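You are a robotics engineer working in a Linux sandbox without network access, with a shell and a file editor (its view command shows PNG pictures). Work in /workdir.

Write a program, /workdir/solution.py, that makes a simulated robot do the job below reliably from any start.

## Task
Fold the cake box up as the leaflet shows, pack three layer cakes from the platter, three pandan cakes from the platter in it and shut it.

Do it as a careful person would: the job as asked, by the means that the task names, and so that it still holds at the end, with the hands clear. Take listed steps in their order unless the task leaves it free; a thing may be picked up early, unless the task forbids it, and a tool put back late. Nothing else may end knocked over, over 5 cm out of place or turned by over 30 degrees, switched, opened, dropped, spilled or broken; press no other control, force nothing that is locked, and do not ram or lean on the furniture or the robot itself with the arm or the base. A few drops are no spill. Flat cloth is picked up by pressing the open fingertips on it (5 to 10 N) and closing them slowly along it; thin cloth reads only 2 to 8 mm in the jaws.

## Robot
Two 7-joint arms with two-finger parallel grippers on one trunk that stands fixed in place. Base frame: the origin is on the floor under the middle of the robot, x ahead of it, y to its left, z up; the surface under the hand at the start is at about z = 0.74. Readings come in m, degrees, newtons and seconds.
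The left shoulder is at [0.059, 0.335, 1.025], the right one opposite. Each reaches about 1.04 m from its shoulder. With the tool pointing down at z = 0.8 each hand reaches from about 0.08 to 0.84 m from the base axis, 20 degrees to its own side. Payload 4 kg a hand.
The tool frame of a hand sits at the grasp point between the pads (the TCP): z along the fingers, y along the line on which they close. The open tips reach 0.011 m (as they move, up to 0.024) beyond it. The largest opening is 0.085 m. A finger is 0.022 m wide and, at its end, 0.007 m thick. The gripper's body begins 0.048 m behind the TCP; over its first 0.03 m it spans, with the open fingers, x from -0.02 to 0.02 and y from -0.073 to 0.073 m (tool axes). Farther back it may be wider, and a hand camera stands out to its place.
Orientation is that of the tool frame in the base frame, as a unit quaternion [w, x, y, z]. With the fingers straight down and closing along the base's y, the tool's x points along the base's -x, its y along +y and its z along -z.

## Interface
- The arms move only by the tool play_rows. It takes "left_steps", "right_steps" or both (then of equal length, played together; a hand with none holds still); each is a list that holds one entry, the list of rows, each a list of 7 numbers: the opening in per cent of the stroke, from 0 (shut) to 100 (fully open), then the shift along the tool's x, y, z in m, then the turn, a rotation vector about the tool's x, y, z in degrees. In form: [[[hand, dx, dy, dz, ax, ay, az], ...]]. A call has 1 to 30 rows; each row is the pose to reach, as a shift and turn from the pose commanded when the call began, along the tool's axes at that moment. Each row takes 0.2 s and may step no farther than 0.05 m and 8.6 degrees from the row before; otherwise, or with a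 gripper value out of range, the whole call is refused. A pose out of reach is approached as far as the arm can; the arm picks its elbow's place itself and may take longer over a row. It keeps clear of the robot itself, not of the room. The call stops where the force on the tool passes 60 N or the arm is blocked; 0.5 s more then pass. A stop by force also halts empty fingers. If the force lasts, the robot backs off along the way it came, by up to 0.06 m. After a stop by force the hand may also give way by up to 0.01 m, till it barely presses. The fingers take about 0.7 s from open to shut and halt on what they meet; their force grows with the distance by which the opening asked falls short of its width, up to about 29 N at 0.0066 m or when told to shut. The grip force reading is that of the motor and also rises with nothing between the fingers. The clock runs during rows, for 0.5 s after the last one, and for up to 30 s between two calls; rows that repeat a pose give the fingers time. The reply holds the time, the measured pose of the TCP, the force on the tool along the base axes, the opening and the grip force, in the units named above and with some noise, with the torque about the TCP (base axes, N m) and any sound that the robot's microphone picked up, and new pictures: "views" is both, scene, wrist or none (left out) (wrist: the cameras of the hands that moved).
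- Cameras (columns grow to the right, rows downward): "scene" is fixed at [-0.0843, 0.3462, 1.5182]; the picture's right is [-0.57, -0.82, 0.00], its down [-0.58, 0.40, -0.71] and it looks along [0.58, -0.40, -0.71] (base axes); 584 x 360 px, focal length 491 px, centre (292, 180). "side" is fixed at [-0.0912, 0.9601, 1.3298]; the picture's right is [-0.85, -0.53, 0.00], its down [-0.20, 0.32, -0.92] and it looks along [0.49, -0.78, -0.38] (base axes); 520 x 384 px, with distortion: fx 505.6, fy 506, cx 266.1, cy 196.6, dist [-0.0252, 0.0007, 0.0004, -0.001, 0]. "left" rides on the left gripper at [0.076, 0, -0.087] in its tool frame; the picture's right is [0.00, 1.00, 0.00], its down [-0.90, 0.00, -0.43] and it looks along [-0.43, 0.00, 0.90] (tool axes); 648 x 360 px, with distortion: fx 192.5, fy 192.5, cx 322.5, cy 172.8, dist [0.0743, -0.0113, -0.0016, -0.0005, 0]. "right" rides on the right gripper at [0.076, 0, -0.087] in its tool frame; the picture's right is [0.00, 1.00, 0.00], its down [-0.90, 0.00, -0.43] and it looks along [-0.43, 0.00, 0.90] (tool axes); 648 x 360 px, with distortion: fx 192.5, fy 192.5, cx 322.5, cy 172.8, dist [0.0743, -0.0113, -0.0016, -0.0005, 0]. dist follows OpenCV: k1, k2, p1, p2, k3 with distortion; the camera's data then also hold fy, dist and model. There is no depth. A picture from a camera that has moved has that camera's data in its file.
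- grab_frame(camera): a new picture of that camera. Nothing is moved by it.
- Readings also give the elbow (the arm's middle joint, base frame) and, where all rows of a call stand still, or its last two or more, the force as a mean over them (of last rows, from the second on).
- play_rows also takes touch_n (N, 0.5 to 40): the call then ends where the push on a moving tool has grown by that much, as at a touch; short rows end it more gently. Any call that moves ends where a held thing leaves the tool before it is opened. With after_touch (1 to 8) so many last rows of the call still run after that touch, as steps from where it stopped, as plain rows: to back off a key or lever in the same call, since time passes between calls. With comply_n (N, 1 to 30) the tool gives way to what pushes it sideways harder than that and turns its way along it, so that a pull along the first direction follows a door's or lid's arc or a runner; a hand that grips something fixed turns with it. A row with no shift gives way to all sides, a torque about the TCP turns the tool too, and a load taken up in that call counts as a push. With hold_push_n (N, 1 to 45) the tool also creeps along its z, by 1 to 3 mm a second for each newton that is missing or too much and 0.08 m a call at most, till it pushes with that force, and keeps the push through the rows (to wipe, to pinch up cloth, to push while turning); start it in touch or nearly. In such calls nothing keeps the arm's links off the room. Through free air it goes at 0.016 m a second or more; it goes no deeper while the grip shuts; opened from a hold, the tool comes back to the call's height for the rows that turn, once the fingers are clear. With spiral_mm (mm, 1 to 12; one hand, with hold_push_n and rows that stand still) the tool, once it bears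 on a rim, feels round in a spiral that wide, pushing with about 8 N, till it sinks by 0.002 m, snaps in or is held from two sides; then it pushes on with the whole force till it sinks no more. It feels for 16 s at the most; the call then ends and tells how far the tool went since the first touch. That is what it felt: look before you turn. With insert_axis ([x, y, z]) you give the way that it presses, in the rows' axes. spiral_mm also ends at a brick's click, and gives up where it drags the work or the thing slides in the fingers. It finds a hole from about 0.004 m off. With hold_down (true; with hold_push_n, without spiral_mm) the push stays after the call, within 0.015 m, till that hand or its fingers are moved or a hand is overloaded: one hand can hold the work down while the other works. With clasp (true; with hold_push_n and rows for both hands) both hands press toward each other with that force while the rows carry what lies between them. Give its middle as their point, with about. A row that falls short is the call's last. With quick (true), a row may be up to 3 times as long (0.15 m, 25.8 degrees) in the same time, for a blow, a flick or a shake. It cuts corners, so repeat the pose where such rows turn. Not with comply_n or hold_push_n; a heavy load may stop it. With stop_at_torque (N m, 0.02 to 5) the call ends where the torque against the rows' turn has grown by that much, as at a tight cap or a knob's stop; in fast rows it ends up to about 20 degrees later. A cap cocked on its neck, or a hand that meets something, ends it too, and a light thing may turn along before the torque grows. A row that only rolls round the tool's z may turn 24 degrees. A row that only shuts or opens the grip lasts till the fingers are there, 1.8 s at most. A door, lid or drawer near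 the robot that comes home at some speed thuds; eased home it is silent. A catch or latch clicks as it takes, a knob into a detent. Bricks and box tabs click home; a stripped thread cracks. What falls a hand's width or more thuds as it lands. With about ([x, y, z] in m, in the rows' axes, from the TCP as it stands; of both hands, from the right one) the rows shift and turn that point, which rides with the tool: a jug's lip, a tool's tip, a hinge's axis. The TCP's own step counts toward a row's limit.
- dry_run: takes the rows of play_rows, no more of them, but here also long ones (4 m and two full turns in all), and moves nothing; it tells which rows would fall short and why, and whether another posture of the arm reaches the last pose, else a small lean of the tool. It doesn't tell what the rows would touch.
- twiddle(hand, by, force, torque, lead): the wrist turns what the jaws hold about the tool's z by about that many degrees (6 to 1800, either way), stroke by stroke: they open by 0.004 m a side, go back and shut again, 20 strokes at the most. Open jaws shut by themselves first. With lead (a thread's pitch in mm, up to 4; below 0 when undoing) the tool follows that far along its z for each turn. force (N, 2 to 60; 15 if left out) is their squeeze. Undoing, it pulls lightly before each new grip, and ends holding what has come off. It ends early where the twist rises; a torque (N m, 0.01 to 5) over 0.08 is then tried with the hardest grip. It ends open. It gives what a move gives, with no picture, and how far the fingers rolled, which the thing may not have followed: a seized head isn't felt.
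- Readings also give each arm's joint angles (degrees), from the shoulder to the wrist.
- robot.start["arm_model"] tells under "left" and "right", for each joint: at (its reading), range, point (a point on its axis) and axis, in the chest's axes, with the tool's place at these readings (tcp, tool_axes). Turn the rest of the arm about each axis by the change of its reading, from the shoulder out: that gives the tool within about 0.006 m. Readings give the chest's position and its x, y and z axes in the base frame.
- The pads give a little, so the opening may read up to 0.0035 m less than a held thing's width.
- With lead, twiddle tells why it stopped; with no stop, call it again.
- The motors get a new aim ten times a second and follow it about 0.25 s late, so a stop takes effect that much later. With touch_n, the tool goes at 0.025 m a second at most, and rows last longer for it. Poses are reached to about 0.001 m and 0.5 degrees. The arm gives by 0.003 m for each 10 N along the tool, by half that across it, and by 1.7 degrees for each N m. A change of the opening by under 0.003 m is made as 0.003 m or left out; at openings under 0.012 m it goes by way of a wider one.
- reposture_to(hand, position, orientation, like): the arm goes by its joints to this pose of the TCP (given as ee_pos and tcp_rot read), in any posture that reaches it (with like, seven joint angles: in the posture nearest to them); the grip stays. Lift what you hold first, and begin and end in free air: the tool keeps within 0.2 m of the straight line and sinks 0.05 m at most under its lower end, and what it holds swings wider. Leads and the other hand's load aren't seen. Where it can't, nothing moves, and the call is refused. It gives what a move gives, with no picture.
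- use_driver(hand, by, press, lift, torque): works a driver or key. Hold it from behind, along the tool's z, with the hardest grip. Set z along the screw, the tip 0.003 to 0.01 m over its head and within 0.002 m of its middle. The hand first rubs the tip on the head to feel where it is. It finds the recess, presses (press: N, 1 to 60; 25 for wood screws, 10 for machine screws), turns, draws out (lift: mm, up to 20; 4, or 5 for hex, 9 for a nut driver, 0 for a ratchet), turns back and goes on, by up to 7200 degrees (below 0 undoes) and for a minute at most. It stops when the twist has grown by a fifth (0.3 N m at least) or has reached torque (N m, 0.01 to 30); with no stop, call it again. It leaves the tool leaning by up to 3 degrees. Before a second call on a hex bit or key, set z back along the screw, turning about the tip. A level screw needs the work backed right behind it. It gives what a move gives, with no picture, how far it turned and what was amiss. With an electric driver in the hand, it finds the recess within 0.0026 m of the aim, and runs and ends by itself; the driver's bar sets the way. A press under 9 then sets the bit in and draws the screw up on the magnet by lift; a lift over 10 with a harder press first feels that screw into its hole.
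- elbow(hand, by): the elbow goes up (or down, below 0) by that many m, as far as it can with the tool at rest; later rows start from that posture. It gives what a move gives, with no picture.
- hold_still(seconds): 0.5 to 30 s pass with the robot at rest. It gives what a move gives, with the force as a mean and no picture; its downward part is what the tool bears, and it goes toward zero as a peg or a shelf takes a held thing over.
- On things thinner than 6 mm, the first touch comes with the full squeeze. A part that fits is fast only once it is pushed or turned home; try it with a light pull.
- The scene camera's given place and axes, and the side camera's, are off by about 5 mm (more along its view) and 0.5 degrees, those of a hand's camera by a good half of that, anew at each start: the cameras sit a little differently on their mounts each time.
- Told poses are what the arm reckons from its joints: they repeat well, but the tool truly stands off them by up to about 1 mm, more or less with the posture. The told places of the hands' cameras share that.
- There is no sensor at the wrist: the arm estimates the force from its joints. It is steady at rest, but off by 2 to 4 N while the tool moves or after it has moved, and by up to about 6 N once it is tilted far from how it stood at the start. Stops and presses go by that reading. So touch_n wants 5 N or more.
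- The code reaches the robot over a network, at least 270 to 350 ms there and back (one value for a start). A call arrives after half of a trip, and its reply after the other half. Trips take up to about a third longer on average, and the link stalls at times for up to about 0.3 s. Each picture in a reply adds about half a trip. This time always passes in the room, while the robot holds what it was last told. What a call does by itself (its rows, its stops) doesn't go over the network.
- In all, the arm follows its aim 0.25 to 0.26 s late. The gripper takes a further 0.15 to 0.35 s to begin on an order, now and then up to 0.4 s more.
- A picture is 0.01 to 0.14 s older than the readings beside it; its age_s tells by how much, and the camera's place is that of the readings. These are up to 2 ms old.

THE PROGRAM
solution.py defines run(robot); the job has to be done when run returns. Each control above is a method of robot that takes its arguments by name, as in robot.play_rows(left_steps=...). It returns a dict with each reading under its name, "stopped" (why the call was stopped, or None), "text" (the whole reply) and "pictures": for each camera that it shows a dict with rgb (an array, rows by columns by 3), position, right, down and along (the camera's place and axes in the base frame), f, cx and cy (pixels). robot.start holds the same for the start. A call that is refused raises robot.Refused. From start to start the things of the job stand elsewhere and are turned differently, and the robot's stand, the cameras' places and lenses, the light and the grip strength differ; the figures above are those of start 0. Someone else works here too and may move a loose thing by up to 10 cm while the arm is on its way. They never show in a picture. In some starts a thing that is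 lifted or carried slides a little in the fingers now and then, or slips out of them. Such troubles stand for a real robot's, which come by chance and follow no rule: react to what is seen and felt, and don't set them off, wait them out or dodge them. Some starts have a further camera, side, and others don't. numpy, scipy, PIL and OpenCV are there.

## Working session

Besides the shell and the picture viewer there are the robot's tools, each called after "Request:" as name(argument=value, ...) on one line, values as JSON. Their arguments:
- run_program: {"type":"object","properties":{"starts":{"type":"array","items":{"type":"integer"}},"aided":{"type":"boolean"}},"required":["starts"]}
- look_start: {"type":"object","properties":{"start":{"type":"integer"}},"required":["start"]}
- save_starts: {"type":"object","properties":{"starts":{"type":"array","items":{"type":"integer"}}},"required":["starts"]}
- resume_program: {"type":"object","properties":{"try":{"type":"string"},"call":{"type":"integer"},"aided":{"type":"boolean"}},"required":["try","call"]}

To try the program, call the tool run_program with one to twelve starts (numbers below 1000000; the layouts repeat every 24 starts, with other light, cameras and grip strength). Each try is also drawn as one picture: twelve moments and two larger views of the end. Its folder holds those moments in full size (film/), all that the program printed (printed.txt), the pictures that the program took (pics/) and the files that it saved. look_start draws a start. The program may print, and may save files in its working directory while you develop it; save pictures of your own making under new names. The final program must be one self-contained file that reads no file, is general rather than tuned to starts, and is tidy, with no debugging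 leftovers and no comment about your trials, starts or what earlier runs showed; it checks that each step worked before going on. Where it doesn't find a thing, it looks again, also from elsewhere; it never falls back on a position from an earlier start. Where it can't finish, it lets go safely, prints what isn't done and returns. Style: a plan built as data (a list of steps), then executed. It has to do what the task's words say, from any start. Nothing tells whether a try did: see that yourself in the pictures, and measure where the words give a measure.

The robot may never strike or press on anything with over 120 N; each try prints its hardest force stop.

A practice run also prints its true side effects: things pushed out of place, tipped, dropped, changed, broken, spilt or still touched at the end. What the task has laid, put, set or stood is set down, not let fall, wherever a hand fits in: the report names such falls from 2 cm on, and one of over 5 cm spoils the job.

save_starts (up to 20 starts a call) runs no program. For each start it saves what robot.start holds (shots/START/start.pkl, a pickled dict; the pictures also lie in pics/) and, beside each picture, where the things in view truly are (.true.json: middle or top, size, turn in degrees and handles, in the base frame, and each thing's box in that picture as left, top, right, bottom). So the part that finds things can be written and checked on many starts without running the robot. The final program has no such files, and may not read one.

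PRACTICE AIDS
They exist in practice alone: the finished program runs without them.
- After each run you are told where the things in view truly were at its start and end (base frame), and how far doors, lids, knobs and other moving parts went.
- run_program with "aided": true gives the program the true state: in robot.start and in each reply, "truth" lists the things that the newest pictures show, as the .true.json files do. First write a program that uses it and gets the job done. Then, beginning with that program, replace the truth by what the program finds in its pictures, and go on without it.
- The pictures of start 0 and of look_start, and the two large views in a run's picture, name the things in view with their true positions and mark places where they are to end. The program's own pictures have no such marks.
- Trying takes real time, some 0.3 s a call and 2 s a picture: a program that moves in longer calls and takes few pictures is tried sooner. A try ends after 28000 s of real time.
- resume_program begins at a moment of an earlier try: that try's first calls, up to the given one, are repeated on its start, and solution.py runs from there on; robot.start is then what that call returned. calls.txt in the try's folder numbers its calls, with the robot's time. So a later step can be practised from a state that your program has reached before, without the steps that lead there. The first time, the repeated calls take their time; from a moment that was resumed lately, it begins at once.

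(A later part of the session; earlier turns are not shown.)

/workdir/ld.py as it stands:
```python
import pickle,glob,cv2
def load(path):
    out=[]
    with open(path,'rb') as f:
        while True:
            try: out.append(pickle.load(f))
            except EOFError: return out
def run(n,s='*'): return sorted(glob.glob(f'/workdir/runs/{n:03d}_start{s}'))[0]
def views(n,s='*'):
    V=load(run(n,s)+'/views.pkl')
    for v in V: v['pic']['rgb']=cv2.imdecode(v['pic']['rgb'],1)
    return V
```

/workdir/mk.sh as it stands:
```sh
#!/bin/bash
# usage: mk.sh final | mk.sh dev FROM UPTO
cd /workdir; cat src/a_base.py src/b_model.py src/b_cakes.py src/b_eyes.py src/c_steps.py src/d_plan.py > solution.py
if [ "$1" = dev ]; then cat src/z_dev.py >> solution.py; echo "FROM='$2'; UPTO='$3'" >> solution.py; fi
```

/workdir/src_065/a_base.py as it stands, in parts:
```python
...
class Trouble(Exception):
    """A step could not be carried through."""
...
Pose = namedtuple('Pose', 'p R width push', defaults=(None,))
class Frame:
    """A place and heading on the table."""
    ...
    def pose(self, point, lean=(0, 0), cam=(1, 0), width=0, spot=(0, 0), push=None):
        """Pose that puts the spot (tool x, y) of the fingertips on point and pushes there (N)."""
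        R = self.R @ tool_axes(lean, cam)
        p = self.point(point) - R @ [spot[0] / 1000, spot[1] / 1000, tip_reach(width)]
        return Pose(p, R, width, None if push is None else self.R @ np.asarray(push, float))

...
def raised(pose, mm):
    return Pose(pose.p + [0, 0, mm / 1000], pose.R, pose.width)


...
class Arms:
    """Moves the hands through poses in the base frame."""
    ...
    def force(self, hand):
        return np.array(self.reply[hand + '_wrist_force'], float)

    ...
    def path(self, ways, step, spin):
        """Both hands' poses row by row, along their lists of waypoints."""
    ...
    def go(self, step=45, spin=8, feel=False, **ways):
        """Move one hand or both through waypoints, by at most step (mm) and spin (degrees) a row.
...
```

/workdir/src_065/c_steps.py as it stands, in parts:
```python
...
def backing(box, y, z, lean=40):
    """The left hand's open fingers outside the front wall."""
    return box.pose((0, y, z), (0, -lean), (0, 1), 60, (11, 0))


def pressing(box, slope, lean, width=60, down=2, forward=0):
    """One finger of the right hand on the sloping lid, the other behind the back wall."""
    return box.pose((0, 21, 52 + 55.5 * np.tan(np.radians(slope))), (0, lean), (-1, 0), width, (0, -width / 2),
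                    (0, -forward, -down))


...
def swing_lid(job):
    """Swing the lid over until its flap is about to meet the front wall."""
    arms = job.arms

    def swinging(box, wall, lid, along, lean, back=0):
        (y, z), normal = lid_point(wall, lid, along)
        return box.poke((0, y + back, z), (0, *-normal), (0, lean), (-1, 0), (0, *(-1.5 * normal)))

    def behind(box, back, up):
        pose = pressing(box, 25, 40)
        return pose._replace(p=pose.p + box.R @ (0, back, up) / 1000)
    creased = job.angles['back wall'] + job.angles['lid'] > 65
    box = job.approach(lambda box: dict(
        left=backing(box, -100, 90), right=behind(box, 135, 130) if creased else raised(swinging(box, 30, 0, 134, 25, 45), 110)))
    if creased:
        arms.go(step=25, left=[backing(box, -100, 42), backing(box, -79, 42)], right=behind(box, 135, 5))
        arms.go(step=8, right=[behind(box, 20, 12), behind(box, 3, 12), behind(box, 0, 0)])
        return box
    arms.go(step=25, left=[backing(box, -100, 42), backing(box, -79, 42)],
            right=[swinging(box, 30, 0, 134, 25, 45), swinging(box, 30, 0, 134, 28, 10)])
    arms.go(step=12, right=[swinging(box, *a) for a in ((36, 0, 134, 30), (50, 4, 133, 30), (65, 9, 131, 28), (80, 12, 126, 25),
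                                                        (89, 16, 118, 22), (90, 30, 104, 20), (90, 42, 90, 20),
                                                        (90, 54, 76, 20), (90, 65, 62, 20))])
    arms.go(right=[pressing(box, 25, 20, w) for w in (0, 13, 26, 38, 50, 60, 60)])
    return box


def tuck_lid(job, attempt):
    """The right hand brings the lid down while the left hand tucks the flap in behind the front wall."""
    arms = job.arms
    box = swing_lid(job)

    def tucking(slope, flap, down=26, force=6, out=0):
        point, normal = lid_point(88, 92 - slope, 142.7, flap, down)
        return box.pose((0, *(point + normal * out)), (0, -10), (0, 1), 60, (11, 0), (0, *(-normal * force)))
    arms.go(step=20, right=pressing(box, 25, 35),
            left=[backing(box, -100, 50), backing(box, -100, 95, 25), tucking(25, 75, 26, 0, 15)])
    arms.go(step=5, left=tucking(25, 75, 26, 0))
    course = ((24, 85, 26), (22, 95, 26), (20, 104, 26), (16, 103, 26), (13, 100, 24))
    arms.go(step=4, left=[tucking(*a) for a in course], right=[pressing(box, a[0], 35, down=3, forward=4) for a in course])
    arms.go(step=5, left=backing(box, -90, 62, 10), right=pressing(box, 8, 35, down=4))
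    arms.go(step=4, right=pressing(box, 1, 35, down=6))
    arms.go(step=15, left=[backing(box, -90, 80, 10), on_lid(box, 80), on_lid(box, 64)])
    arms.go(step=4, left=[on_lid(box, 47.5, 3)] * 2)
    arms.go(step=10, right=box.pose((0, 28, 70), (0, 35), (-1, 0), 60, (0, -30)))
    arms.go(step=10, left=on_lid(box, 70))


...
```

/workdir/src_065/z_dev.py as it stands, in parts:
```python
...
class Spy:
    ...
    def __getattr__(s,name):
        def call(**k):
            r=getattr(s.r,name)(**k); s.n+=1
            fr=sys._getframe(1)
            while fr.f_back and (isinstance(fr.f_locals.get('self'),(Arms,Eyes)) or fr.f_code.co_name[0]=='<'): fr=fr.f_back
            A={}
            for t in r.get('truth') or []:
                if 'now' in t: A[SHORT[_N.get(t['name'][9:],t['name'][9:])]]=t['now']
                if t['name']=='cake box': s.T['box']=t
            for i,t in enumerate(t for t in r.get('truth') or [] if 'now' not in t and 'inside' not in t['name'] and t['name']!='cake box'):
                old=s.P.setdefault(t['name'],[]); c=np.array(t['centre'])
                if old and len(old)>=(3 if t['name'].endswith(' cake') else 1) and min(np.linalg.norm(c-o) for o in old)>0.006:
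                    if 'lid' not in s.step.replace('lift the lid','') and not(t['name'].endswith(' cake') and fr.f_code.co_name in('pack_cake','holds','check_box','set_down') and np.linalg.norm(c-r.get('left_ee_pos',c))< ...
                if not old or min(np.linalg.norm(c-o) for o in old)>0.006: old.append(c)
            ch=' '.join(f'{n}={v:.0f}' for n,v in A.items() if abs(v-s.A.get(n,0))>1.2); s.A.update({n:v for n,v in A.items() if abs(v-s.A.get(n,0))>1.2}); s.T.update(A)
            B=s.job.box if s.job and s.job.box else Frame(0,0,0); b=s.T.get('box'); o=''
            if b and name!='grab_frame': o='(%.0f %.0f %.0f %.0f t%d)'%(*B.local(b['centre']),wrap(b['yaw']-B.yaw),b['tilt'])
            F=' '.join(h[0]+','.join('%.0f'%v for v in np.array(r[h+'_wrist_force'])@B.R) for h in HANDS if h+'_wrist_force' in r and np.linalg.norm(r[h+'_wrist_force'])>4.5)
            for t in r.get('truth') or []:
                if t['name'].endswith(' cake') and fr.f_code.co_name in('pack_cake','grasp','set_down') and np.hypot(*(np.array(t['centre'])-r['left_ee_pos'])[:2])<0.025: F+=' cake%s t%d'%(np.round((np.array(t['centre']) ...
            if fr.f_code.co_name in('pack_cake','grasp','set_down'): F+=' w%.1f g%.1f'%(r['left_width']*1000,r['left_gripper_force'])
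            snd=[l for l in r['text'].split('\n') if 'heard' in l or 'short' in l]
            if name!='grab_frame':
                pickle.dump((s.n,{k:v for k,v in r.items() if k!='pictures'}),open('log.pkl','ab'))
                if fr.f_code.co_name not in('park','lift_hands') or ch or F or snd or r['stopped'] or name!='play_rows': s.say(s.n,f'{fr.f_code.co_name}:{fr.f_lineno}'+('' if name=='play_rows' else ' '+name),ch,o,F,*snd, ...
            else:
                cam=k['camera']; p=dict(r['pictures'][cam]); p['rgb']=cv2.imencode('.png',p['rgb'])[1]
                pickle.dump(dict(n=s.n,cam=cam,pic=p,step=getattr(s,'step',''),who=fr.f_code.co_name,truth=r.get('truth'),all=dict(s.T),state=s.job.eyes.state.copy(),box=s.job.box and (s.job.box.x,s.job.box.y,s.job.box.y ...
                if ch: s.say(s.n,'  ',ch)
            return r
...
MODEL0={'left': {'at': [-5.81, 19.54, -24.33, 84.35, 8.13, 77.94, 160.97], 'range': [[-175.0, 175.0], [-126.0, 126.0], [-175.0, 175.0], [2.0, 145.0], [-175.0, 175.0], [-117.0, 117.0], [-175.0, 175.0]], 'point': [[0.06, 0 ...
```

```bash
cd /workdir; python3 - <<'E'
import ld,numpy as np
L=dict(ld.load(ld.run(65,6)+'/log.pkl'))
for n in sorted(L):
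    if n>=355:
        r=L[n]; print(n,r['text'][:900].replace('\n',' | ')); print([ (t['name'],t['centre'],t['tilt']) for t in r['truth'] if t['name']=='layer cake']); print()
E
```

```text
356 clock: 788.1 | left_ee_pos: [0.4882, 0.1831, 0.8071] | left_tcp_rot: [0.0, -0.522, 0.853, 0.002] | left_wrist_force: [1.3, 0.7, -1.0] | left_ft_torque: [0.03, -0.03, -0.08] | left_width: 0.0441 | left_gripper_force: 0.1 | left_joint angles: [3.4, 40.0, -23.5, 102.8, 22.7, 42.2, 77.9] | left_elbow: [0.3279, 0.3199, 1.349] | right_ee_pos: [0.4576, -0.1775, 0.9985] | right_tcp_rot: [0.003, 1.0, -0.004, -0.001] | right_wrist_force: [-2.1, -1.0, -0.2] | right_ft_torque: [0.26, -0.39, -0.02] | right_width: 0.0 | right_gripper_force: 17.1 | right_joint angles: [10.1, 19.5, -15.0, 92.5, 5.6, 68.9, -26.7] | right_elbow: [0.1979, -0.3109, 1.4219] | left joints allow a turn about the tool's z of: [130.0, -330.0] | chest position: [-0.0001, 0.0001, 1.0249] | chest axes: [[1.0, 0.0, 0.0], [0.0, 1.0, 0.0], [0.0, 0.0, 1.0]]
[('layer cake', [0.428, 0.22, 0.755], 0), ('layer cake', [0.487, 0.182, 0.755], 0), ('layer cake', [0.369, 0.257, 0.755], 0)]

357 clock: 790.2 | left_ee_pos: [0.4874, 0.1826, 0.7768] | left_tcp_rot: [0.0, -0.522, 0.853, 0.002] | left_wrist_force: [1.9, -0.6, -1.5] | left_ft_torque: [0.26, 0.06, 0.14] | left_width: 0.0441 | left_gripper_force: 0.1 | left_joint angles: [4.7, 43.1, -21.7, 104.0, 24.6, 37.8, 76.2] | left_elbow: [0.3449, 0.312, 1.3341] | right_ee_pos: [0.4576, -0.1775, 0.9985] | right_tcp_rot: [0.003, 1.0, -0.004, -0.001] | right_wrist_force: [-2.2, -0.9, -0.2] | right_ft_torque: [0.23, -0.41, -0.02] | right_width: 0.0 | right_gripper_force: 16.6 | right_joint angles: [10.1, 19.5, -15.0, 92.5, 5.6, 68.9, -26.7] | right_elbow: [0.1979, -0.3109, 1.4219] | left joints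 allow a turn about the tool's z of: [130.0, -330.0] | chest position: [-0.0001, 0.0001, 1.0249] | chest axes: [[1.0, 0.0, 0.0], [0.0, 1.0, 0.0], [0.0, 0.0, 1.0]]
[('layer cake', [0.428, 0.22, 0.755], 0), ('layer cake', [0.487, 0.182, 0.755], 0), ('layer cake', [0.369, 0.257, 0.755], 0)]

358 clock: 791.8 | left_ee_pos: [0.4874, 0.183, 0.7773] | left_tcp_rot: [0.0, -0.522, 0.853, 0.002] | left_wrist_force: [1.9, -0.5, -0.9] | left_mean force: [1.87, -0.59, -1.16] | left_ft_torque: [0.23, 0.04, 0.13] | left_width: 0.0288 | left_gripper_force: 0.6 | left_joint angles: [4.6, 43.0, -21.7, 104.0, 24.5, 37.9, 76.3] | left_elbow: [0.3449, 0.3129, 1.3342] | right_ee_pos: [0.4576, -0.1776, 0.9985] | right_tcp_rot: [0.003, 1.0, -0.004, -0.001] | right_wrist_force: [-2.2, -1.0, -0.3] | right_mean force: [-2.16, -0.93, -0.22] | right_ft_torque: [0.25, -0.41, -0.01] | right_width: 0.0 | right_gripper_force: 17.0 | right_joint angles: [10.1, 19.5, -14.9, 92.5, 5.6, 68.9, -26.7] | right_elbow: [0.1979, -0.3109, 1.4219] | left joints allow a turn about the tool's z of: [130.0, -330.0] | chest position: [-0.0001, 0.0001, 1.0249] | chest axes: [[1.0, 0.0, 0.0], [0.0, 1.0, 0.0], [0.0, 0.0, 1.0]]
[('layer cake', [0.428, 0.22, 0.755], 0), ('layer cake', [0.488, 0.182, 0.755], 0), ('layer cake', [0.369, 0.257, 0.755], 0)]

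359 clock: 794.3 | left_ee_pos: [0.4875, 0.1828, 0.838] | left_tcp_rot: [0.0, -0.522, 0.853, 0.002] | left_wrist_force: [-0.3, 0.6, -2.2] | left_ft_torque: [0.08, -0.13, -0.05] | left_width: 0.0285 | left_gripper_force: 1.4 | left_joint angles: [2.1, 37.0, -25.5, 101.3, 21.1, 46.7, 79.2] | left_elbow: [0.311, 0.3268, 1.3629] | right_ee_pos: [0.4576, -0.1775, 0.9985] | right_tcp_rot: [0.003, 1.0, -0.004, -0.001] | right_wrist_force: [-2.1, -1.0, -0.3] | right_ft_torque: [0.25, -0.39, -0.01] | right_width: 0.0 | right_gripper_force: 16.9 | right_joint angles: [10.1, 19.5, -14.9, 92.5, 5.6, 68.9, -26.7] | right_elbow: [0.1979, -0.3109, 1.4219] | left joints allow a turn about the tool's z of: [130.0, -330.0] | chest position: [-0.0001, 0.0001, 1.0249] | chest axes: [[1.0, 0.0, 0.0], [0.0, 1.0, 0.0], [0.0, 0.0, 1.0]]
[('layer cake', [0.488, 0.182, 0.816], 0), ('layer cake', [0.428, 0.22, 0.755], 0), ('layer cake', [0.369, 0.257, 0.755], 0)]

361 clock: 797.3 | left_ee_pos: [0.487, 0.007, 0.8372] | left_tcp_rot: [-0.003, 0.008, 1.0, 0.002] | left_wrist_force: [0.1, 0.6, -0.5] | left_ft_torque: [0.04, -0.34, 0.11] | left_width: 0.0279 | left_gripper_force: 0.1 | left_joint angles: [15.2, 49.8, -40.4, 82.9, 34.6, 60.5, 118.0] | left_elbow: [0.3691, 0.253, 1.2998] | right_ee_pos: [0.4576, -0.1775, 0.9985] | right_tcp_rot: [0.003, 1.0, -0.004, -0.001] | right_wrist_force: [-2.1, -1.2, -0.1] | right_ft_torque: [0.26, -0.37, -0.02] | right_width: 0.0 | right_gripper_force: 17.0 | right_joint angles: [10.1, 19.5, -14.9, 92.5, 5.6, 68.9, -26.7] | right_elbow: [0.1979, -0.3109, 1.4219] | left joints allow a turn about the tool's z of: [70.0, -360.0] | chest position: [-0.0001, 0.0001, 1.0249] | chest axes: [[1.0, 0.0, 0.0], [0.0, 1.0, 0.0], [0.0, 0.0, 1.0]]
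[('layer cake', [0.502, 0.063, 0.758], 90), ('layer cake', [0.428, 0.22, 0.755], 0), ('layer cake', [0.369, 0.257, 0.755], 0)]

363 clock: 800.4 | left_ee_pos: [0.4868, 0.1835, 0.8374] | left_tcp_rot: [0.0, -0.525, 0.851, -0.001] | left_wrist_force: [1.1, 0.2, -1.2] | left_ft_torque: [0.08, -0.02, 0.01] | left_width: 0.0279 | left_gripper_force: 0.0 | left_joint angles: [1.5, 36.9, -26.1, 101.8, 21.6, 46.2, 78.5] | left_elbow: [0.311, 0.3299, 1.3629] | right_ee_pos: [0.4575, -0.1776, 0.9985] | right_tcp_rot: [0.003, 1.0, -0.004, -0.001] | right_wrist_force: [-1.9, -0.8, 0.1] | right_ft_torque: [0.2, -0.31, -0.05] | right_width: 0.0 | right_gripper_force: 17.1 | right_joint angles: [10.1, 19.5, -14.9, 92.5, 5.6, 68.9, -26.7] | right_elbow: [0.1979, -0.3109, 1.4219] | left joints allow a turn about the tool's z of: [130.0, -330.0] | chest position: [-0.0002, 0.0001, 1.0249] | chest axes: [[1.0, 0.0, 0.0001], [0.0, 1.0, 0.0], [-0.0001, 0.0, 1.0]]
[('layer cake', [0.502, 0.063, 0.758], 90), ('layer cake', [0.428, 0.22, 0.755], 0), ('layer cake', [0.369, 0.257, 0.755], 0)]

365 clock: 803.2 | left_ee_pos: [0.4875, 0.1825, 0.7931] | left_tcp_rot: [0.001, -0.522, 0.853, 0.0] | left_wrist_force: [0.8, 0.0, -1.3] | left_ft_torque: [0.04, 0.11, -0.01] | left_width: 0.0279 | left_gripper_force: 0.0 | left_joint angles: [3.4, 41.4, -23.6, 103.7, 24.5, 40.0, 76.2] | left_elbow: [0.3361, 0.319, 1.3422] | right_ee_pos: [0.4576, -0.1777, 0.9984] | right_tcp_rot: [0.003, 1.0, -0.004, -0.001] | right_wrist_force: [-1.9, -0.9, 0.0] | right_ft_torque: [0.2, -0.31, -0.06] | right_width: 0.0 | right_gripper_force: 16.6 | right_joint angles: [10.1, 19.5, -14.9, 92.5, 5.6, 68.9, -26.7] | right_elbow: [0.1979, -0.3109, 1.4219] | left joints allow a turn about the tool's z of: [130.0, -330.0] | chest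 position: [-0.0001, 0.0001, 1.0249] | chest axes: [[1.0, 0.0, 0.0], [0.0, 1.0, 0.0], [0.0, 0.0, 1.0]]
[('layer cake', [0.502, 0.063, 0.758], 90), ('layer cake', [0.428, 0.22, 0.755], 0), ('layer cake', [0.369, 0.257, 0.755], 0)]

366 clock: 804.6 | left_ee_pos: [0.4875, 0.1825, 0.7931] | left_tcp_rot: [0.001, -0.522, 0.853, 0.0] | left_wrist_force: [0.7, 0.1, -1.5] | left_mean force: [0.71, 0.08, -1.44] | left_ft_torque: [0.0, 0.11, -0.04] | left_width: 0.0348 | left_gripper_force: 0.0 | left_joint angles: [3.4, 41.4, -23.6, 103.7, 24.5, 40.0, 76.2] | left_elbow: [0.3361, 0.319, 1.3422] | right_ee_pos: [0.4576, -0.1777, 0.9984] | right_tcp_rot: [0.003, 1.0, -0.004, -0.001] | right_wrist_force: [-1.8, -0.8, 0.0] | right_mean force: [-1.89, -0.87, 0.01] | right_ft_torque: [0.2, -0.3, -0.05] | right_width: 0.0 | right_gripper_force: 16.9 | right_joint angles: [10.1, 19.5, -14.9, 92.5, 5.6, 68.9, -26.7] | right_elbow: [0.1979, -0.3109, 1.4219] | left joints allow a turn about the tool's z of: [130.0, -330.0] | chest position: [-0.0001, 0.0001, 1.0249] | chest axes: [[1.0, 0.0, 0.0], [0.0, 1.0, 0.0], [0.0, 0.0, 1.0]]
[('layer cake', [0.502, 0.063, 0.758], 90), ('layer cake', [0.428, 0.22, 0.755], 0), ('layer cake', [0.369, 0.257, 0.755], 0)]

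367 clock: 806.1 | left_ee_pos: [0.4873, 0.1827, 0.8376] | left_tcp_rot: [0.001, -0.523, 0.852, 0.0] | left_wrist_force: [0.7, 0.2, -1.9] | left_ft_torque: [0.02, -0.25, -0.17] | left_width: 0.0348 | left_gripper_force: 0.1 | left_joint angles: [1.5, 37.1, -26.3, 101.7, 21.8, 46.3, 78.4] | left_elbow: [0.3109, 0.3298, 1.3621] | right_ee_pos: [0.4576, -0.1777, 0.9984] | right_tcp_rot: [0.003, 1.0, -0.004, -0.001] | right_wrist_force: [-2.0, -0.8, 0.0] | right_ft_torque: [0.19, -0.32, -0.08] | right_width: 0.0 | right_gripper_force: 16.5 | right_joint angles: [10.1, 19.5, -14.9, 92.5, 5.6, 68.9, -26.7] | right_elbow: [0.1979, -0.3109, 1.4219] | left joints allow a turn about the tool's z of: [130.0, -330.0] | chest position: [-0.0001, 0.0001, 1.0249] | chest axes: [[1.0, 0.0, 0.0], [0.0, 1.0, 0.0], [0.0, 0.0, 1.0]]
[('layer cake', [0.502, 0.063, 0.758], 90), ('layer cake', [0.428, 0.22, 0.755], 0), ('layer cake', [0.369, 0.257, 0.755], 0)]

368 clock: 807.2 | left_ee_pos: [0.4869, 0.183, 0.87] | left_tcp_rot: [0.001, -0.522, 0.853, 0.001] | left_wrist_force: [0.6, -0.2, -0.2] | left_ft_torque: [0.21, -0.14, 0.02] | left_width: 0.0348 | left_gripper_force: 0.0 | left_joint angles: [0.3, 34.1, -28.0, 99.7, 19.9, 51.2, 80.1] | left_elbow: [0.293, 0.3351, 1.375] | right_ee_pos: [0.4576, -0.1777, 0.9984] | right_tcp_rot: [0.003, 1.0, -0.004, -0.001] | right_wrist_force: [-2.6, -0.6, -0.2] | right_ft_torque: [0.16, -0.36, -0.08] | right_width: 0.0 | right_gripper_force: 17.2 | right_joint angles: [10.1, 19.5, -14.9, 92.5, 5.6, 68.9, -26.7] | right_elbow: [0.1979, -0.3109, 1.4219] | left joints allow a turn about the tool's z of: [130.0, -330.0] | right joints allow a turn about the tool's z of: [160.0, -260.0] | chest position: [-0.0001, 0.0001, 1.0249] | chest axes: [[1.0, 0.0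, 0.0], [0.0, 1.0, 0.0], [0.0, 0.0, 1.0]]
[('layer cake', [0.502, 0.063, 0.758], 90), ('layer cake', [0.428, 0.22, 0.755], 0), ('layer cake', [0.369, 0.257, 0.755], 0)]

369 clock: 809.8 | left_ee_pos: [0.4124, 0.1606, 0.9998] | left_tcp_rot: [0.002, 0.006, 1.0, 0.002] | left_wrist_force: [1.4, -0.3, -0.7] | left_ft_torque: [0.28, -0.01, -0.01] | left_width: 0.0 | left_gripper_force: 17.0 | left_joint angles: [-12.0, 21.3, -51.5, 98.0, 18.0, 69.3, 136.7] | left_elbow: [0.2029, 0.3681, 1.4188] | right_ee_pos: [0.4574, -0.1758, 0.9988] | right_tcp_rot: [0.003, 1.0, -0.004, -0.001] | right_wrist_force: [-2.3, -1.1, 0.3] | right_ft_torque: [0.22, -0.39, -0.02] | right_width: 0.0 | right_gripper_force: 17.1 | right_joint angles: [10.3, 19.6, -15.0, 92.4, 5.6, 69.0, -27.0] | right_elbow: [0.1982, -0.3099, 1.422] | left joints allow a turn about the tool's z of: [90.0, -340.0] | right joints allow a turn about the tool's z of: [160.0, -260.0] | chest position: [-0.0001, 0.0001, 1.0249] | chest axes: [[1.0, 0.0, 0.0], [0.0, 1.0, 0.0], [0.0, 0.0, 1.0]]
[('layer cake', [0.502, 0.063, 0.758], 90), ('layer cake', [0.428, 0.22, 0.755], 0), ('layer cake', [0.369, 0.257, 0.755], 0)]

372 clock: 813.5 | left_ee_pos: [0.4872, 0.0077, 0.8611] | left_tcp_rot: [-0.002, 0.007, 1.0, 0.0] | left_wrist_force: [2.1, 0.1, -1.3] | left_ft_torque: [0.18, 0.27, 0.01] | left_width: 0.0852 | left_gripper_force: 0.1 | left_joint angles: [15.2, 47.4, -40.1, 81.9, 32.2, 62.6, 119.7] | left_elbow: [0.358, 0.2559, 1.3128] | right_ee_pos: [0.4578, -0.1763, 0.9988] | right_tcp_rot: [0.003, 1.0, -0.004, -0.001] | right_wrist_force: [-2.1, -0.6, -0.4] | right_ft_torque: [0.16, -0.29, -0.02] | right_width: 0.0 | right_gripper_force: 17.0 | right_joint angles: [10.3, 19.6, -15.0, 92.4, 5.6, 68.9, -26.9] | right_elbow: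 [0.198, -0.3111, 1.4219] | left joints allow a turn about the tool's z of: [70.0, -360.0] | chest position: [-0.0001, 0.0001, 1.0249] | chest axes: [[1.0, -0.0001, 0.0], [0.0001, 1.0, 0.0], [0.0, 0.0, 1.0]]
[('layer cake', [0.502, 0.063, 0.758], 90), ('layer cake', [0.428, 0.22, 0.755], 0), ('layer cake', [0.369, 0.257, 0.755], 0)]
```

```bash
cd /workdir; python3 - <<'E'
import re
p='src/z_dev.py'; s=open(p).read()
s=s.replace("""            for t in r.get('truth') or []:
                if t['name'].endswith(' cake') and fr.f_code.co_name in('pack_cake','grasp','set_down') and np.hypot""","""            for t in (r.get('truth') or [])*(name!='grab_frame'):
                if t['name'].endswith(' cake') and fr.f_code.co_name in('pack_cake','grasp','set_down') and np.hypot""")
s=s.replace("if fr.f_code.co_name in('pack_cake','grasp','set_down'): F+=","if name!='grab_frame' and fr.f_code.co_name in('pack_cake','grasp','set_down'): F+=")
open(p,'w').write(s)
p='src/c_steps.py'; s=open(p).read()
s=s.replace("(0, 21, 52 + 55.5 * np.tan(np.radians(slope)))","(0, 27, 52 + 49.5 * np.tan(np.radians(slope)))")
s=s.replace("pose = pressing(box, 25, 40)","pose = pressing(box, 25, 35)")
s=s.replace("(90, 54, 76, 20), (90, 65, 62, 20))])","(90, 54, 73, 20), (90, 65, 55, 20))])")
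old=s[s.index("    arms.go(step=5, left=tucking(25, 75, 26, 0))"):s.index("    arms.go(step=15, left=[backing(box, -90, 80, 10), on_lid")]
new='''    arms.go(step=5, left=tucking(25, 80, 26, 0))
    course = ((24, 92, 26), (22, 102, 26), (20, 111, 26), (16, 111, 26), (13, 107, 23), (10, 102, 17), (8, 97, 13))
    arms.go(step=4, left=[tucking(*a) for a in course], right=[pressing(box, a[0], 35, down=3, forward=4) for a in course])
    arms.go(step=5, left=backing(box, -90, 62, 10), right=pressing(box, 6, 35, down=4))
    arms.go(step=4, right=pressing(box, 1, 35, down=6))
    if arms.force('right')[2] > 16:
        raise Trouble('the flap has not gone in behind the front wall')
'''
s=s.replace(old,new)
s=s.replace("box.pose((0, 28, 70), (0, 35), (-1, 0), 60, (0, -30))","box.pose((0, 34, 70), (0, 35), (-1, 0), 60, (0, -30))")
open(p,'w').write(s)
E
cat > e_slip.py <<'E'

def run(robot):
    robot.start.setdefault('arm_model',MODEL0)
    arms=Arms(robot); f=open('log.txt','w')
    def say(tag):
        r=arms.reply; p=np.array(r['left_ee_pos'])
        c=min((t for t in r['truth'] if t['name']=='layer cake'),key=lambda t:np.linalg.norm(np.array(t['centre'])-p))
        print(tag,r['clock'],np.round(p,3),np.round((np.array(c['centre'])-p)*1000),c['tilt'],r['left_width'],r['left_gripper_force'],r['stopped'],r.get('heard'),flush=True)
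    a=arms.aim['left']._replace(width=GRIP); arms.aim['left']=a
    say('start')
    b=Pose(np.array([0.487,0.007,a.p[2]+UP/1000]),Frame(0,0,179).pose((0,0,0)).R,GRIP)
    if UP: arms.go(step=20,left=raised(a,UP)); say('up')
    rows=arms.path({'left':[b]},35,8)
    for k in range(0,len(rows),PIECE):
        arms.go(step=36,spin=8.3,left=[r['left'] for r in rows[k:k+PIECE]]); say(k)
E
python3 - <<'E'
import ld,re
print(open('/workdir/runs/065_start6/calls.txt').read()[:300])
L=dict(ld.load(ld.run(65,6)+'/log.pkl'))
for n in (350,351,352): print(L[n]['left_width'])
E
grep -n "^MODEL0" src/z_dev.py | cut -c1-20
```

```text
1 3.1 s reposture_to
2 18.6 s reposture_to
3 20.3 s play_rows
4 20.7 s grab_frame
5 21.2 s grab_frame
6 26.8 s play_rows
7 28.5 s play_rows
8 28.9 s grab_frame
9 29.4 s grab_frame
10 30.7 s play_rows
11 35.2 s play_rows
12 37.0 s play_rows
13 37.4 s grab_frame
14 38.0 s grab_frame
15 40.6 s play_row
0.0291
0.0279
0.0441
74:MODEL0={'left': {
```

```bash
cd /workdir; (cat src/a_base.py; grep "^MODEL0" src/z_dev.py; cat e_slip.py; echo "GRIP=28.6+wrap(29.1+0.3-28.6,1.15); UP=0; PIECE=1") > solution.py; python3 -c "import solution; print(solution.GRIP)"
```

```text
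28.250000000000004
```

Request:
resume_program(try="065_start6", call=360, aided=true)

```text
start 6: the program ran to its end; ended at 805 s after 9 calls; force stops 0; side effects: layer cake was dropped, not set down; layer cake was let fall 5 cm into its place; picture: runs/066_start6/film.png
truly, at the start (base frame, m): cake box middle [0.389, -0.072, 0.741], turned 174.0 degrees; layer cake middle [0.428, 0.22, 0.755], turned 53.0 degrees; cake box inside top [0.389, -0.073, 0.743], turned 174.0 degrees; layer cake middle [0.487, 0.182, 0.755], turned 62.0 degrees; layer cake middle [0.369, 0.257, 0.755], turned 60.0 degrees; pandan cake middle [0.406, 0.316, 0.755], turned 158.0 degrees; pandan cake middle [0.524, 0.242, 0.755], turned 58.0 degrees; pandan cake middle [0.465, 0.279, 0.755], turned 108.0 degrees; cake box front wall middle [0.399, 0.029, 0.741], turned to -0.0 degrees (shut 90.0, open 0.0); cake box wall top middle [0.402, 0.057, 0.741], turned to -0.0 degrees (shut 90.0, open 0.0); cake box right side middle [0.273, -0.06, 0.741], turned to -0.0 degrees (shut 90.0, open 0.0); cake box inner wall middle [0.405, 0.084, 0.741], turned to -0.0 degrees (shut 90.0, open 0.0); cake box right front ear middle [0.284, 0.042, 0.741], turned to -0.0 degrees (shut 90.0, open 0.0); cake box left side middle [0.504, -0.084, 0.741], turned to 0.0 degrees (shut 90.0, open 0.0); cake box left front ear middle [0.515, 0.018, 0.741], turned to -0.0 degrees (shut 90.0, open 0.0); cake box back wall middle [0.379, -0.172, 0.741], turned to -0.0 degrees (shut 90.0, open 0.0)
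truly, at the end (base frame, m): cake box middle [0.435, 0.007, 0.741], turned 179.0 degrees; layer cake middle [0.485, 0.166, 0.759], turned -36.0 degrees; cake box inside top [0.435, 0.005, 0.743], turned 179.0 degrees; layer cake middle [0.428, 0.22, 0.755], turned 53.0 degrees; layer cake middle [0.369, 0.257, 0.755], turned 60.0 degrees; pandan cake middle [0.406, 0.316, 0.755], turned 158.0 degrees; pandan cake middle [0.524, 0.242, 0.755], turned 58.0 degrees; pandan cake middle [0.465, 0.279, 0.755], turned 108.0 degrees; cake box left side middle [0.527, 0.006, 0.766], turned to 89.8 degrees (shut 90.0, open 0.0); cake box wall top middle [0.436, 0.081, 0.791], turned to 87.5 degrees (shut 90.0, open 0.0); cake box left back ear middle [0.499, -0.066, 0.766], turned to 92.4 degrees (shut 90.0, open 0.0); cake box left front ear middle [0.499, 0.08, 0.766], turned to 89.6 degrees (shut 90.0, open 0.0); cake box inner wall middle [0.436, 0.077, 0.767], turned to 91.6 degrees (shut 90.0, open 0.0); cake box front wall middle [0.436, 0.084, 0.766], turned to 89.4 degrees (shut 90.0, open 0.0); cake box lid flap middle [0.433, -0.222, 0.872], turned to 67.9 degrees (shut 90.0, open 0.0); cake box back wall middle [0.435, -0.09, 0.756], turned to 35.1 degrees (shut 90.0, open 0.0)
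truly, parts that move: cake box front wall turns from 90 (shut) to 0 (open) degrees: -0 at the start, -0 to 90.6 on the way, 89.4 at the end; cake box wall top turns from 90 (shut) to 0 (open) degrees: -0 at the start, -0 to 95 on the way, 87.5 at the end; cake box right side turns from 90 (shut) to 0 (open) degrees: -0 at the start, -0 to 160.3 on the way, 89.8 at the end; cake box inner wall turns from 90 (shut) to 0 (open) degrees: -0 at the start, -0 to 154.4 on the way, 91.6 at the end; cake box right front ear turns from 90 (shut) to 0 (open) degrees: -0 at the start, -75.4 to 170.4 on the way, 89.6 at the end; cake box left side turns from 90 (shut) to 0 (open) degrees: 0 at the start, 0 to 160.4 on the way, 89.8 at the end; cake box left front ear turns from 90 (shut) to 0 (open) degrees: -0 at the start, -76.9 to 168.1 on the way, 89.6 at the end; cake box back wall turns from 90 (shut) to 0 (open) degrees: -0 at the start, -0.1 to 35.1 on the way, 35.1 at the end
start 794.6 [0.488 0.183 0.838] [  0.  -1. -22.] 0 0.0285 1.3 None None
0 795.9 [0.487 0.163 0.838] [  0.  -0. -22.] 0 0.0285 1.1 None None
1 797.0 [0.487 0.143 0.838] [  0.  -0. -23.] 0 0.0285 1.3 None None
2 798.0 [0.487 0.124 0.838] [  0.  -1. -23.] 0 0.0285 1.1 None None
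3 799.2 [0.486 0.105 0.837] [-14.  41. -73.] 165 0.0279 0.1 None None
4 800.5 [0.486 0.085 0.838] [ -1.  81. -79.] 90 0.0279 0.1 None None
5 801.5 [0.486 0.066 0.838] [ -1. 100. -79.] 90 0.0279 0.0 None None
6 802.6 [0.487 0.046 0.838] [ -2. 120. -79.] 90 0.0279 0.0 None None
7 803.7 [0.486 0.026 0.838] [ -1. 140. -79.] 90 0.0279 0.1 None None
8 804.7 [0.486 0.007 0.838] [ -1. 159. -79.] 90 0.0279 0.0 None None
```

```bash
cd /workdir; sed -i 's/UP=0; PIECE=1/UP=25; PIECE=1/' solution.py; tail -1 solution.py
```

```text
GRIP=28.6+wrap(29.1+0.3-28.6,1.15); UP=25; PIECE=1
```

Request:
resume_program(try="065_start6", call=360, aided=true)

```text
start 6: the program ran to its end; ended at 806 s after 10 calls; force stops 0; side effects: layer cake was dropped, not set down; layer cake was let fall 8 cm into its place; picture: runs/067_start6/film.png
truly, at the start (base frame, m): cake box middle [0.389, -0.072, 0.741], turned 174.0 degrees; layer cake middle [0.428, 0.22, 0.755], turned 53.0 degrees; cake box inside top [0.389, -0.073, 0.743], turned 174.0 degrees; layer cake middle [0.487, 0.182, 0.755], turned 62.0 degrees; layer cake middle [0.369, 0.257, 0.755], turned 60.0 degrees; pandan cake middle [0.406, 0.316, 0.755], turned 158.0 degrees; pandan cake middle [0.524, 0.242, 0.755], turned 58.0 degrees; pandan cake middle [0.465, 0.279, 0.755], turned 108.0 degrees; cake box front wall middle [0.399, 0.029, 0.741], turned to -0.0 degrees (shut 90.0, open 0.0); cake box wall top middle [0.402, 0.057, 0.741], turned to -0.0 degrees (shut 90.0, open 0.0); cake box right side middle [0.273, -0.06, 0.741], turned to -0.0 degrees (shut 90.0, open 0.0); cake box inner wall middle [0.405, 0.084, 0.741], turned to -0.0 degrees (shut 90.0, open 0.0); cake box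 right front ear middle [0.284, 0.042, 0.741], turned to -0.0 degrees (shut 90.0, open 0.0); cake box left side middle [0.504, -0.084, 0.741], turned to 0.0 degrees (shut 90.0, open 0.0); cake box left front ear middle [0.515, 0.018, 0.741], turned to -0.0 degrees (shut 90.0, open 0.0); cake box back wall middle [0.379, -0.172, 0.741], turned to -0.0 degrees (shut 90.0, open 0.0)
truly, at the end (base frame, m): cake box middle [0.435, 0.007, 0.741], turned 179.0 degrees; layer cake middle [0.489, 0.153, 0.76], turned 37.0 degrees; cake box inside top [0.435, 0.005, 0.743], turned 179.0 degrees; layer cake middle [0.428, 0.22, 0.755], turned 53.0 degrees; layer cake middle [0.369, 0.257, 0.755], turned 60.0 degrees; pandan cake middle [0.406, 0.316, 0.755], turned 158.0 degrees; pandan cake middle [0.524, 0.242, 0.755], turned 58.0 degrees; pandan cake middle [0.465, 0.279, 0.755], turned 108.0 degrees; cake box left side middle [0.527, 0.006, 0.766], turned to 89.8 degrees (shut 90.0, open 0.0); cake box wall top middle [0.436, 0.081, 0.791], turned to 87.5 degrees (shut 90.0, open 0.0); cake box left back ear middle [0.499, -0.066, 0.766], turned to 92.4 degrees (shut 90.0, open 0.0); cake box left front ear middle [0.499, 0.08, 0.766], turned to 89.6 degrees (shut 90.0, open 0.0); cake box inner wall middle [0.436, 0.077, 0.767], turned to 91.6 degrees (shut 90.0, open 0.0); cake box front wall middle [0.436, 0.084, 0.766], turned to 89.4 degrees (shut 90.0, open 0.0); cake box lid flap middle [0.433, -0.222, 0.872], turned to 67.9 degrees (shut 90.0, open 0.0); cake box back wall middle [0.435, -0.09, 0.756], turned to 35.1 degrees (shut 90.0, open 0.0)
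truly, parts that move: cake box front wall turns from 90 (shut) to 0 (open) degrees: -0 at the start, -0 to 89.4 on the way, 89.4 at the end; cake box wall top turns from 90 (shut) to 0 (open) degrees: -0 at the start, -0 to 87.5 on the way, 87.5 at the end; cake box right side turns from 90 (shut) to 0 (open) degrees: -0 at the start, -0 to 89.8 on the way, 89.8 at the end; cake box inner wall turns from 90 (shut) to 0 (open) degrees: -0 at the start, -0 to 91.6 on the way, 91.6 at the end; cake box right front ear turns from 90 (shut) to 0 (open) degrees: -0 at the start, -0 to -0 on the way, -0 at the end; cake box left side turns from 90 (shut) to 0 (open) degrees: 0 at the start, 0 to 89.8 on the way, 89.8 at the end; cake box left front ear turns from 90 (shut) to 0 (open) degrees: -0 at the start, -0 to 89.6 on the way, 89.6 at the end; cake box back wall turns from 90 (shut) to 0 (open) degrees: -0 at the start, -0 to 35.1 on the way, 35.1 at the end
start 794.6 [0.488 0.183 0.838] [  0.  -1. -22.] 0 0.0285 1.0 None None
up 796.1 [0.487 0.183 0.863] [  1.  -1. -23.] 0 0.0285 1.0 None None
0 797.1 [0.487 0.164 0.862] [  0.  -1. -22.] 0 0.0285 1.1 None None
1 798.2 [0.487 0.144 0.863] [  1.   0. -60.] 4 0.0291 0.1 None None
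2 799.3 [0.487 0.125 0.863] [   2.   28. -103.] 13 0.0279 0.2 None None
3 800.4 [0.487 0.104 0.863] [   2.   48. -103.] 13 0.0279 0.1 None None
4 801.4 [0.487 0.085 0.862] [   2.   68. -103.] 13 0.0279 0.1 None None
5 802.7 [0.486 0.065 0.863] [   3.   88. -103.] 13 0.0279 0.1 None None
6 803.7 [0.487 0.046 0.863] [   2.  107. -103.] 13 0.0279 0.1 None None
7 804.8 [0.487 0.027 0.863] [   2.  126. -103.] 13 0.0279 0.0 None None
8 805.9 [0.486 0.008 0.863] [   3.  145. -103.] 13 0.0279 0.1 None None
```

```bash
cd /workdir; python3 - <<'E'
import ld,numpy as np,cv2
V=ld.views(65,6)
print([(v['n'],v['cam']) for v in V[-9:]])
a=[v for v in V if v['n'] in (355,360,370,373)]
ims=[v['pic']['rgb'] for v in V[-8:] if v['cam']=='left']
print(len(ims))
im=np.vstack([cv2.resize(ims[i],None,fx=2,fy=2,interpolation=cv2.INTER_CUBIC) for i in (0,-1)])
cv2.imwrite('v/a.png',im[...,::-1])
E
ls runs/066_start6/ runs/066_start6/film
```

```text
[(336, 'right'), (347, 'left'), (348, 'right'), (355, 'left'), (360, 'left'), (362, 'left'), (364, 'left'), (370, 'left'), (371, 'right')]
6
runs/066_start6/:
calls.txt
film
film.png
log.txt
pics
printed.txt
solution.py

runs/066_start6/film:
00_0s.png
01_41s.png
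02_80s.png
03_105s.png
04_132s.png
05_192s.png
06_243s.png
07_335s.png
08_424s.png
09_529s.png
10_729s.png
11_805s.png
```

View /workdir/v/a.png

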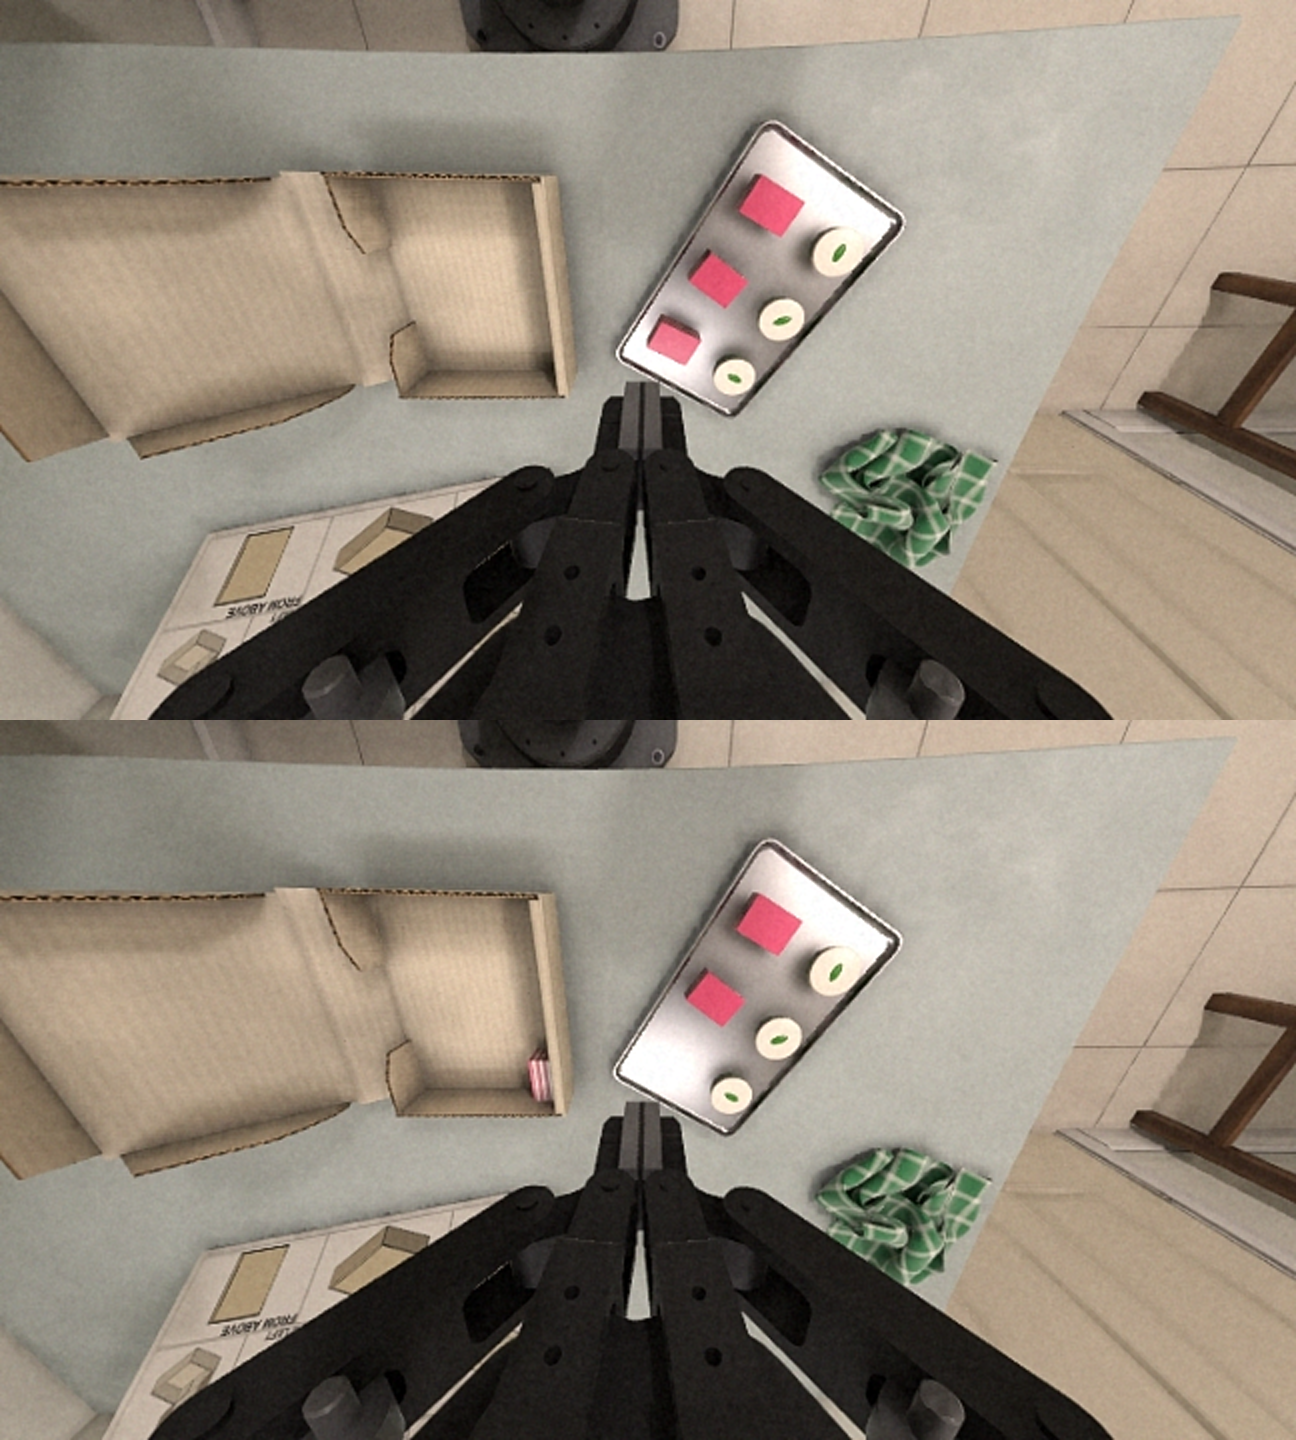

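```bash
cd /workdir; python3 - <<'E'
import cv2,numpy as np,glob,json
out=[]
for s in (0,3,6,9,14,20):
    f=glob.glob(f'shots/{s}/pics/*side.png') or glob.glob(f'shots/{s}/pics/*scene.png')
    if not f: print('none',s); continue
    im=cv2.imread(f[0]); T=json.load(open(f[0].replace('.png','.true.json')))
    T=T if isinstance(T,list) else list(T.values())[0]
    b=np.array([t['box'] for t in T if t['name'].endswith(' cake')]); c=((b[:,:2].min(0)+b[:,2:].max(0))/2).astype(int)
    crop=im[max(0,c[1]-35):c[1]+35,max(0,c[0]-60):c[0]+60]; out.append(cv2.resize(crop,(600,350),interpolation=cv2.INTER_CUBIC))
out=out[:len(out)//2*2]
cv2.imwrite('v/a.png',np.vstack([np.hstack(out[i:i+2]) for i in range(0,len(out),2)]))
E
ls shots | tr '\n' ' '
```

```text
0 1 10 11 12 13 14 15 16 17 18 19 2 20 21 22 23 3 4 5 6 7 8 9 Traceback (most recent call last):
  File "<stdin>", line 8, in <module>
TypeError: 'float' object is not iterable
```

View /workdir/v/a.png

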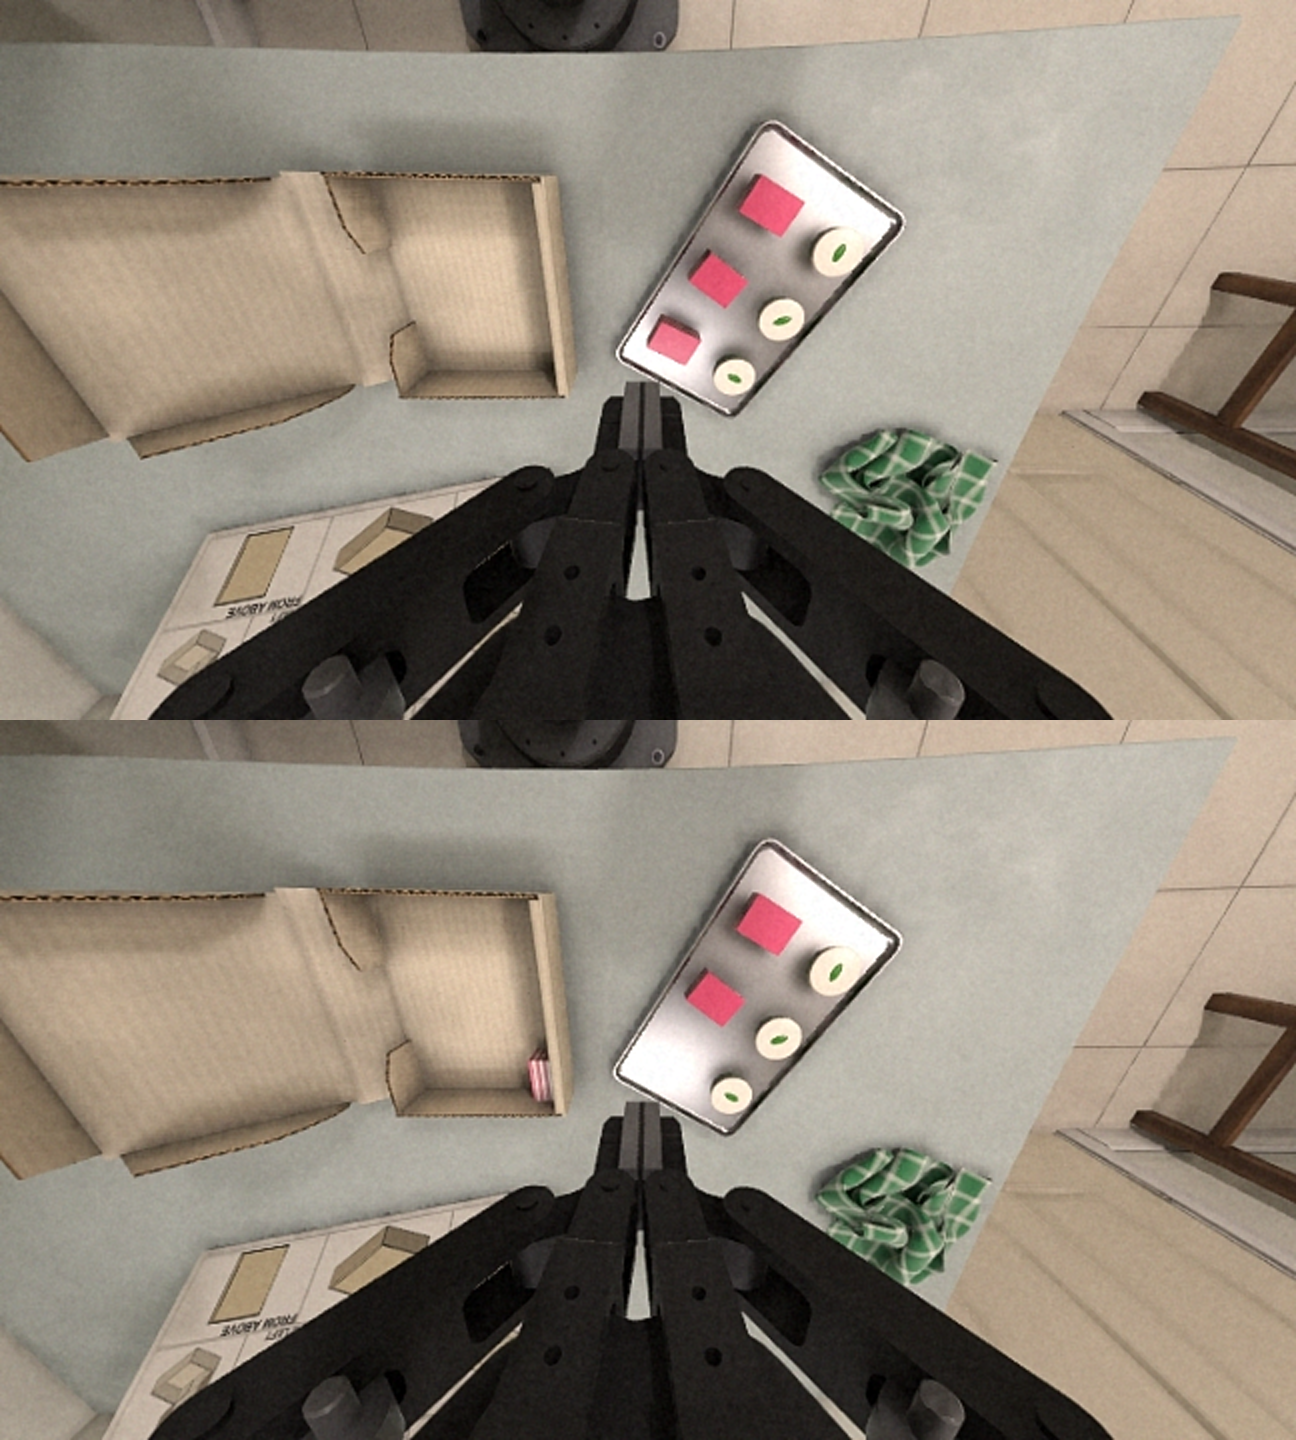

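```bash
cd /workdir; ./mk.sh dev "" ""; python3 -c "import solution"
```

```text
(no output)
```

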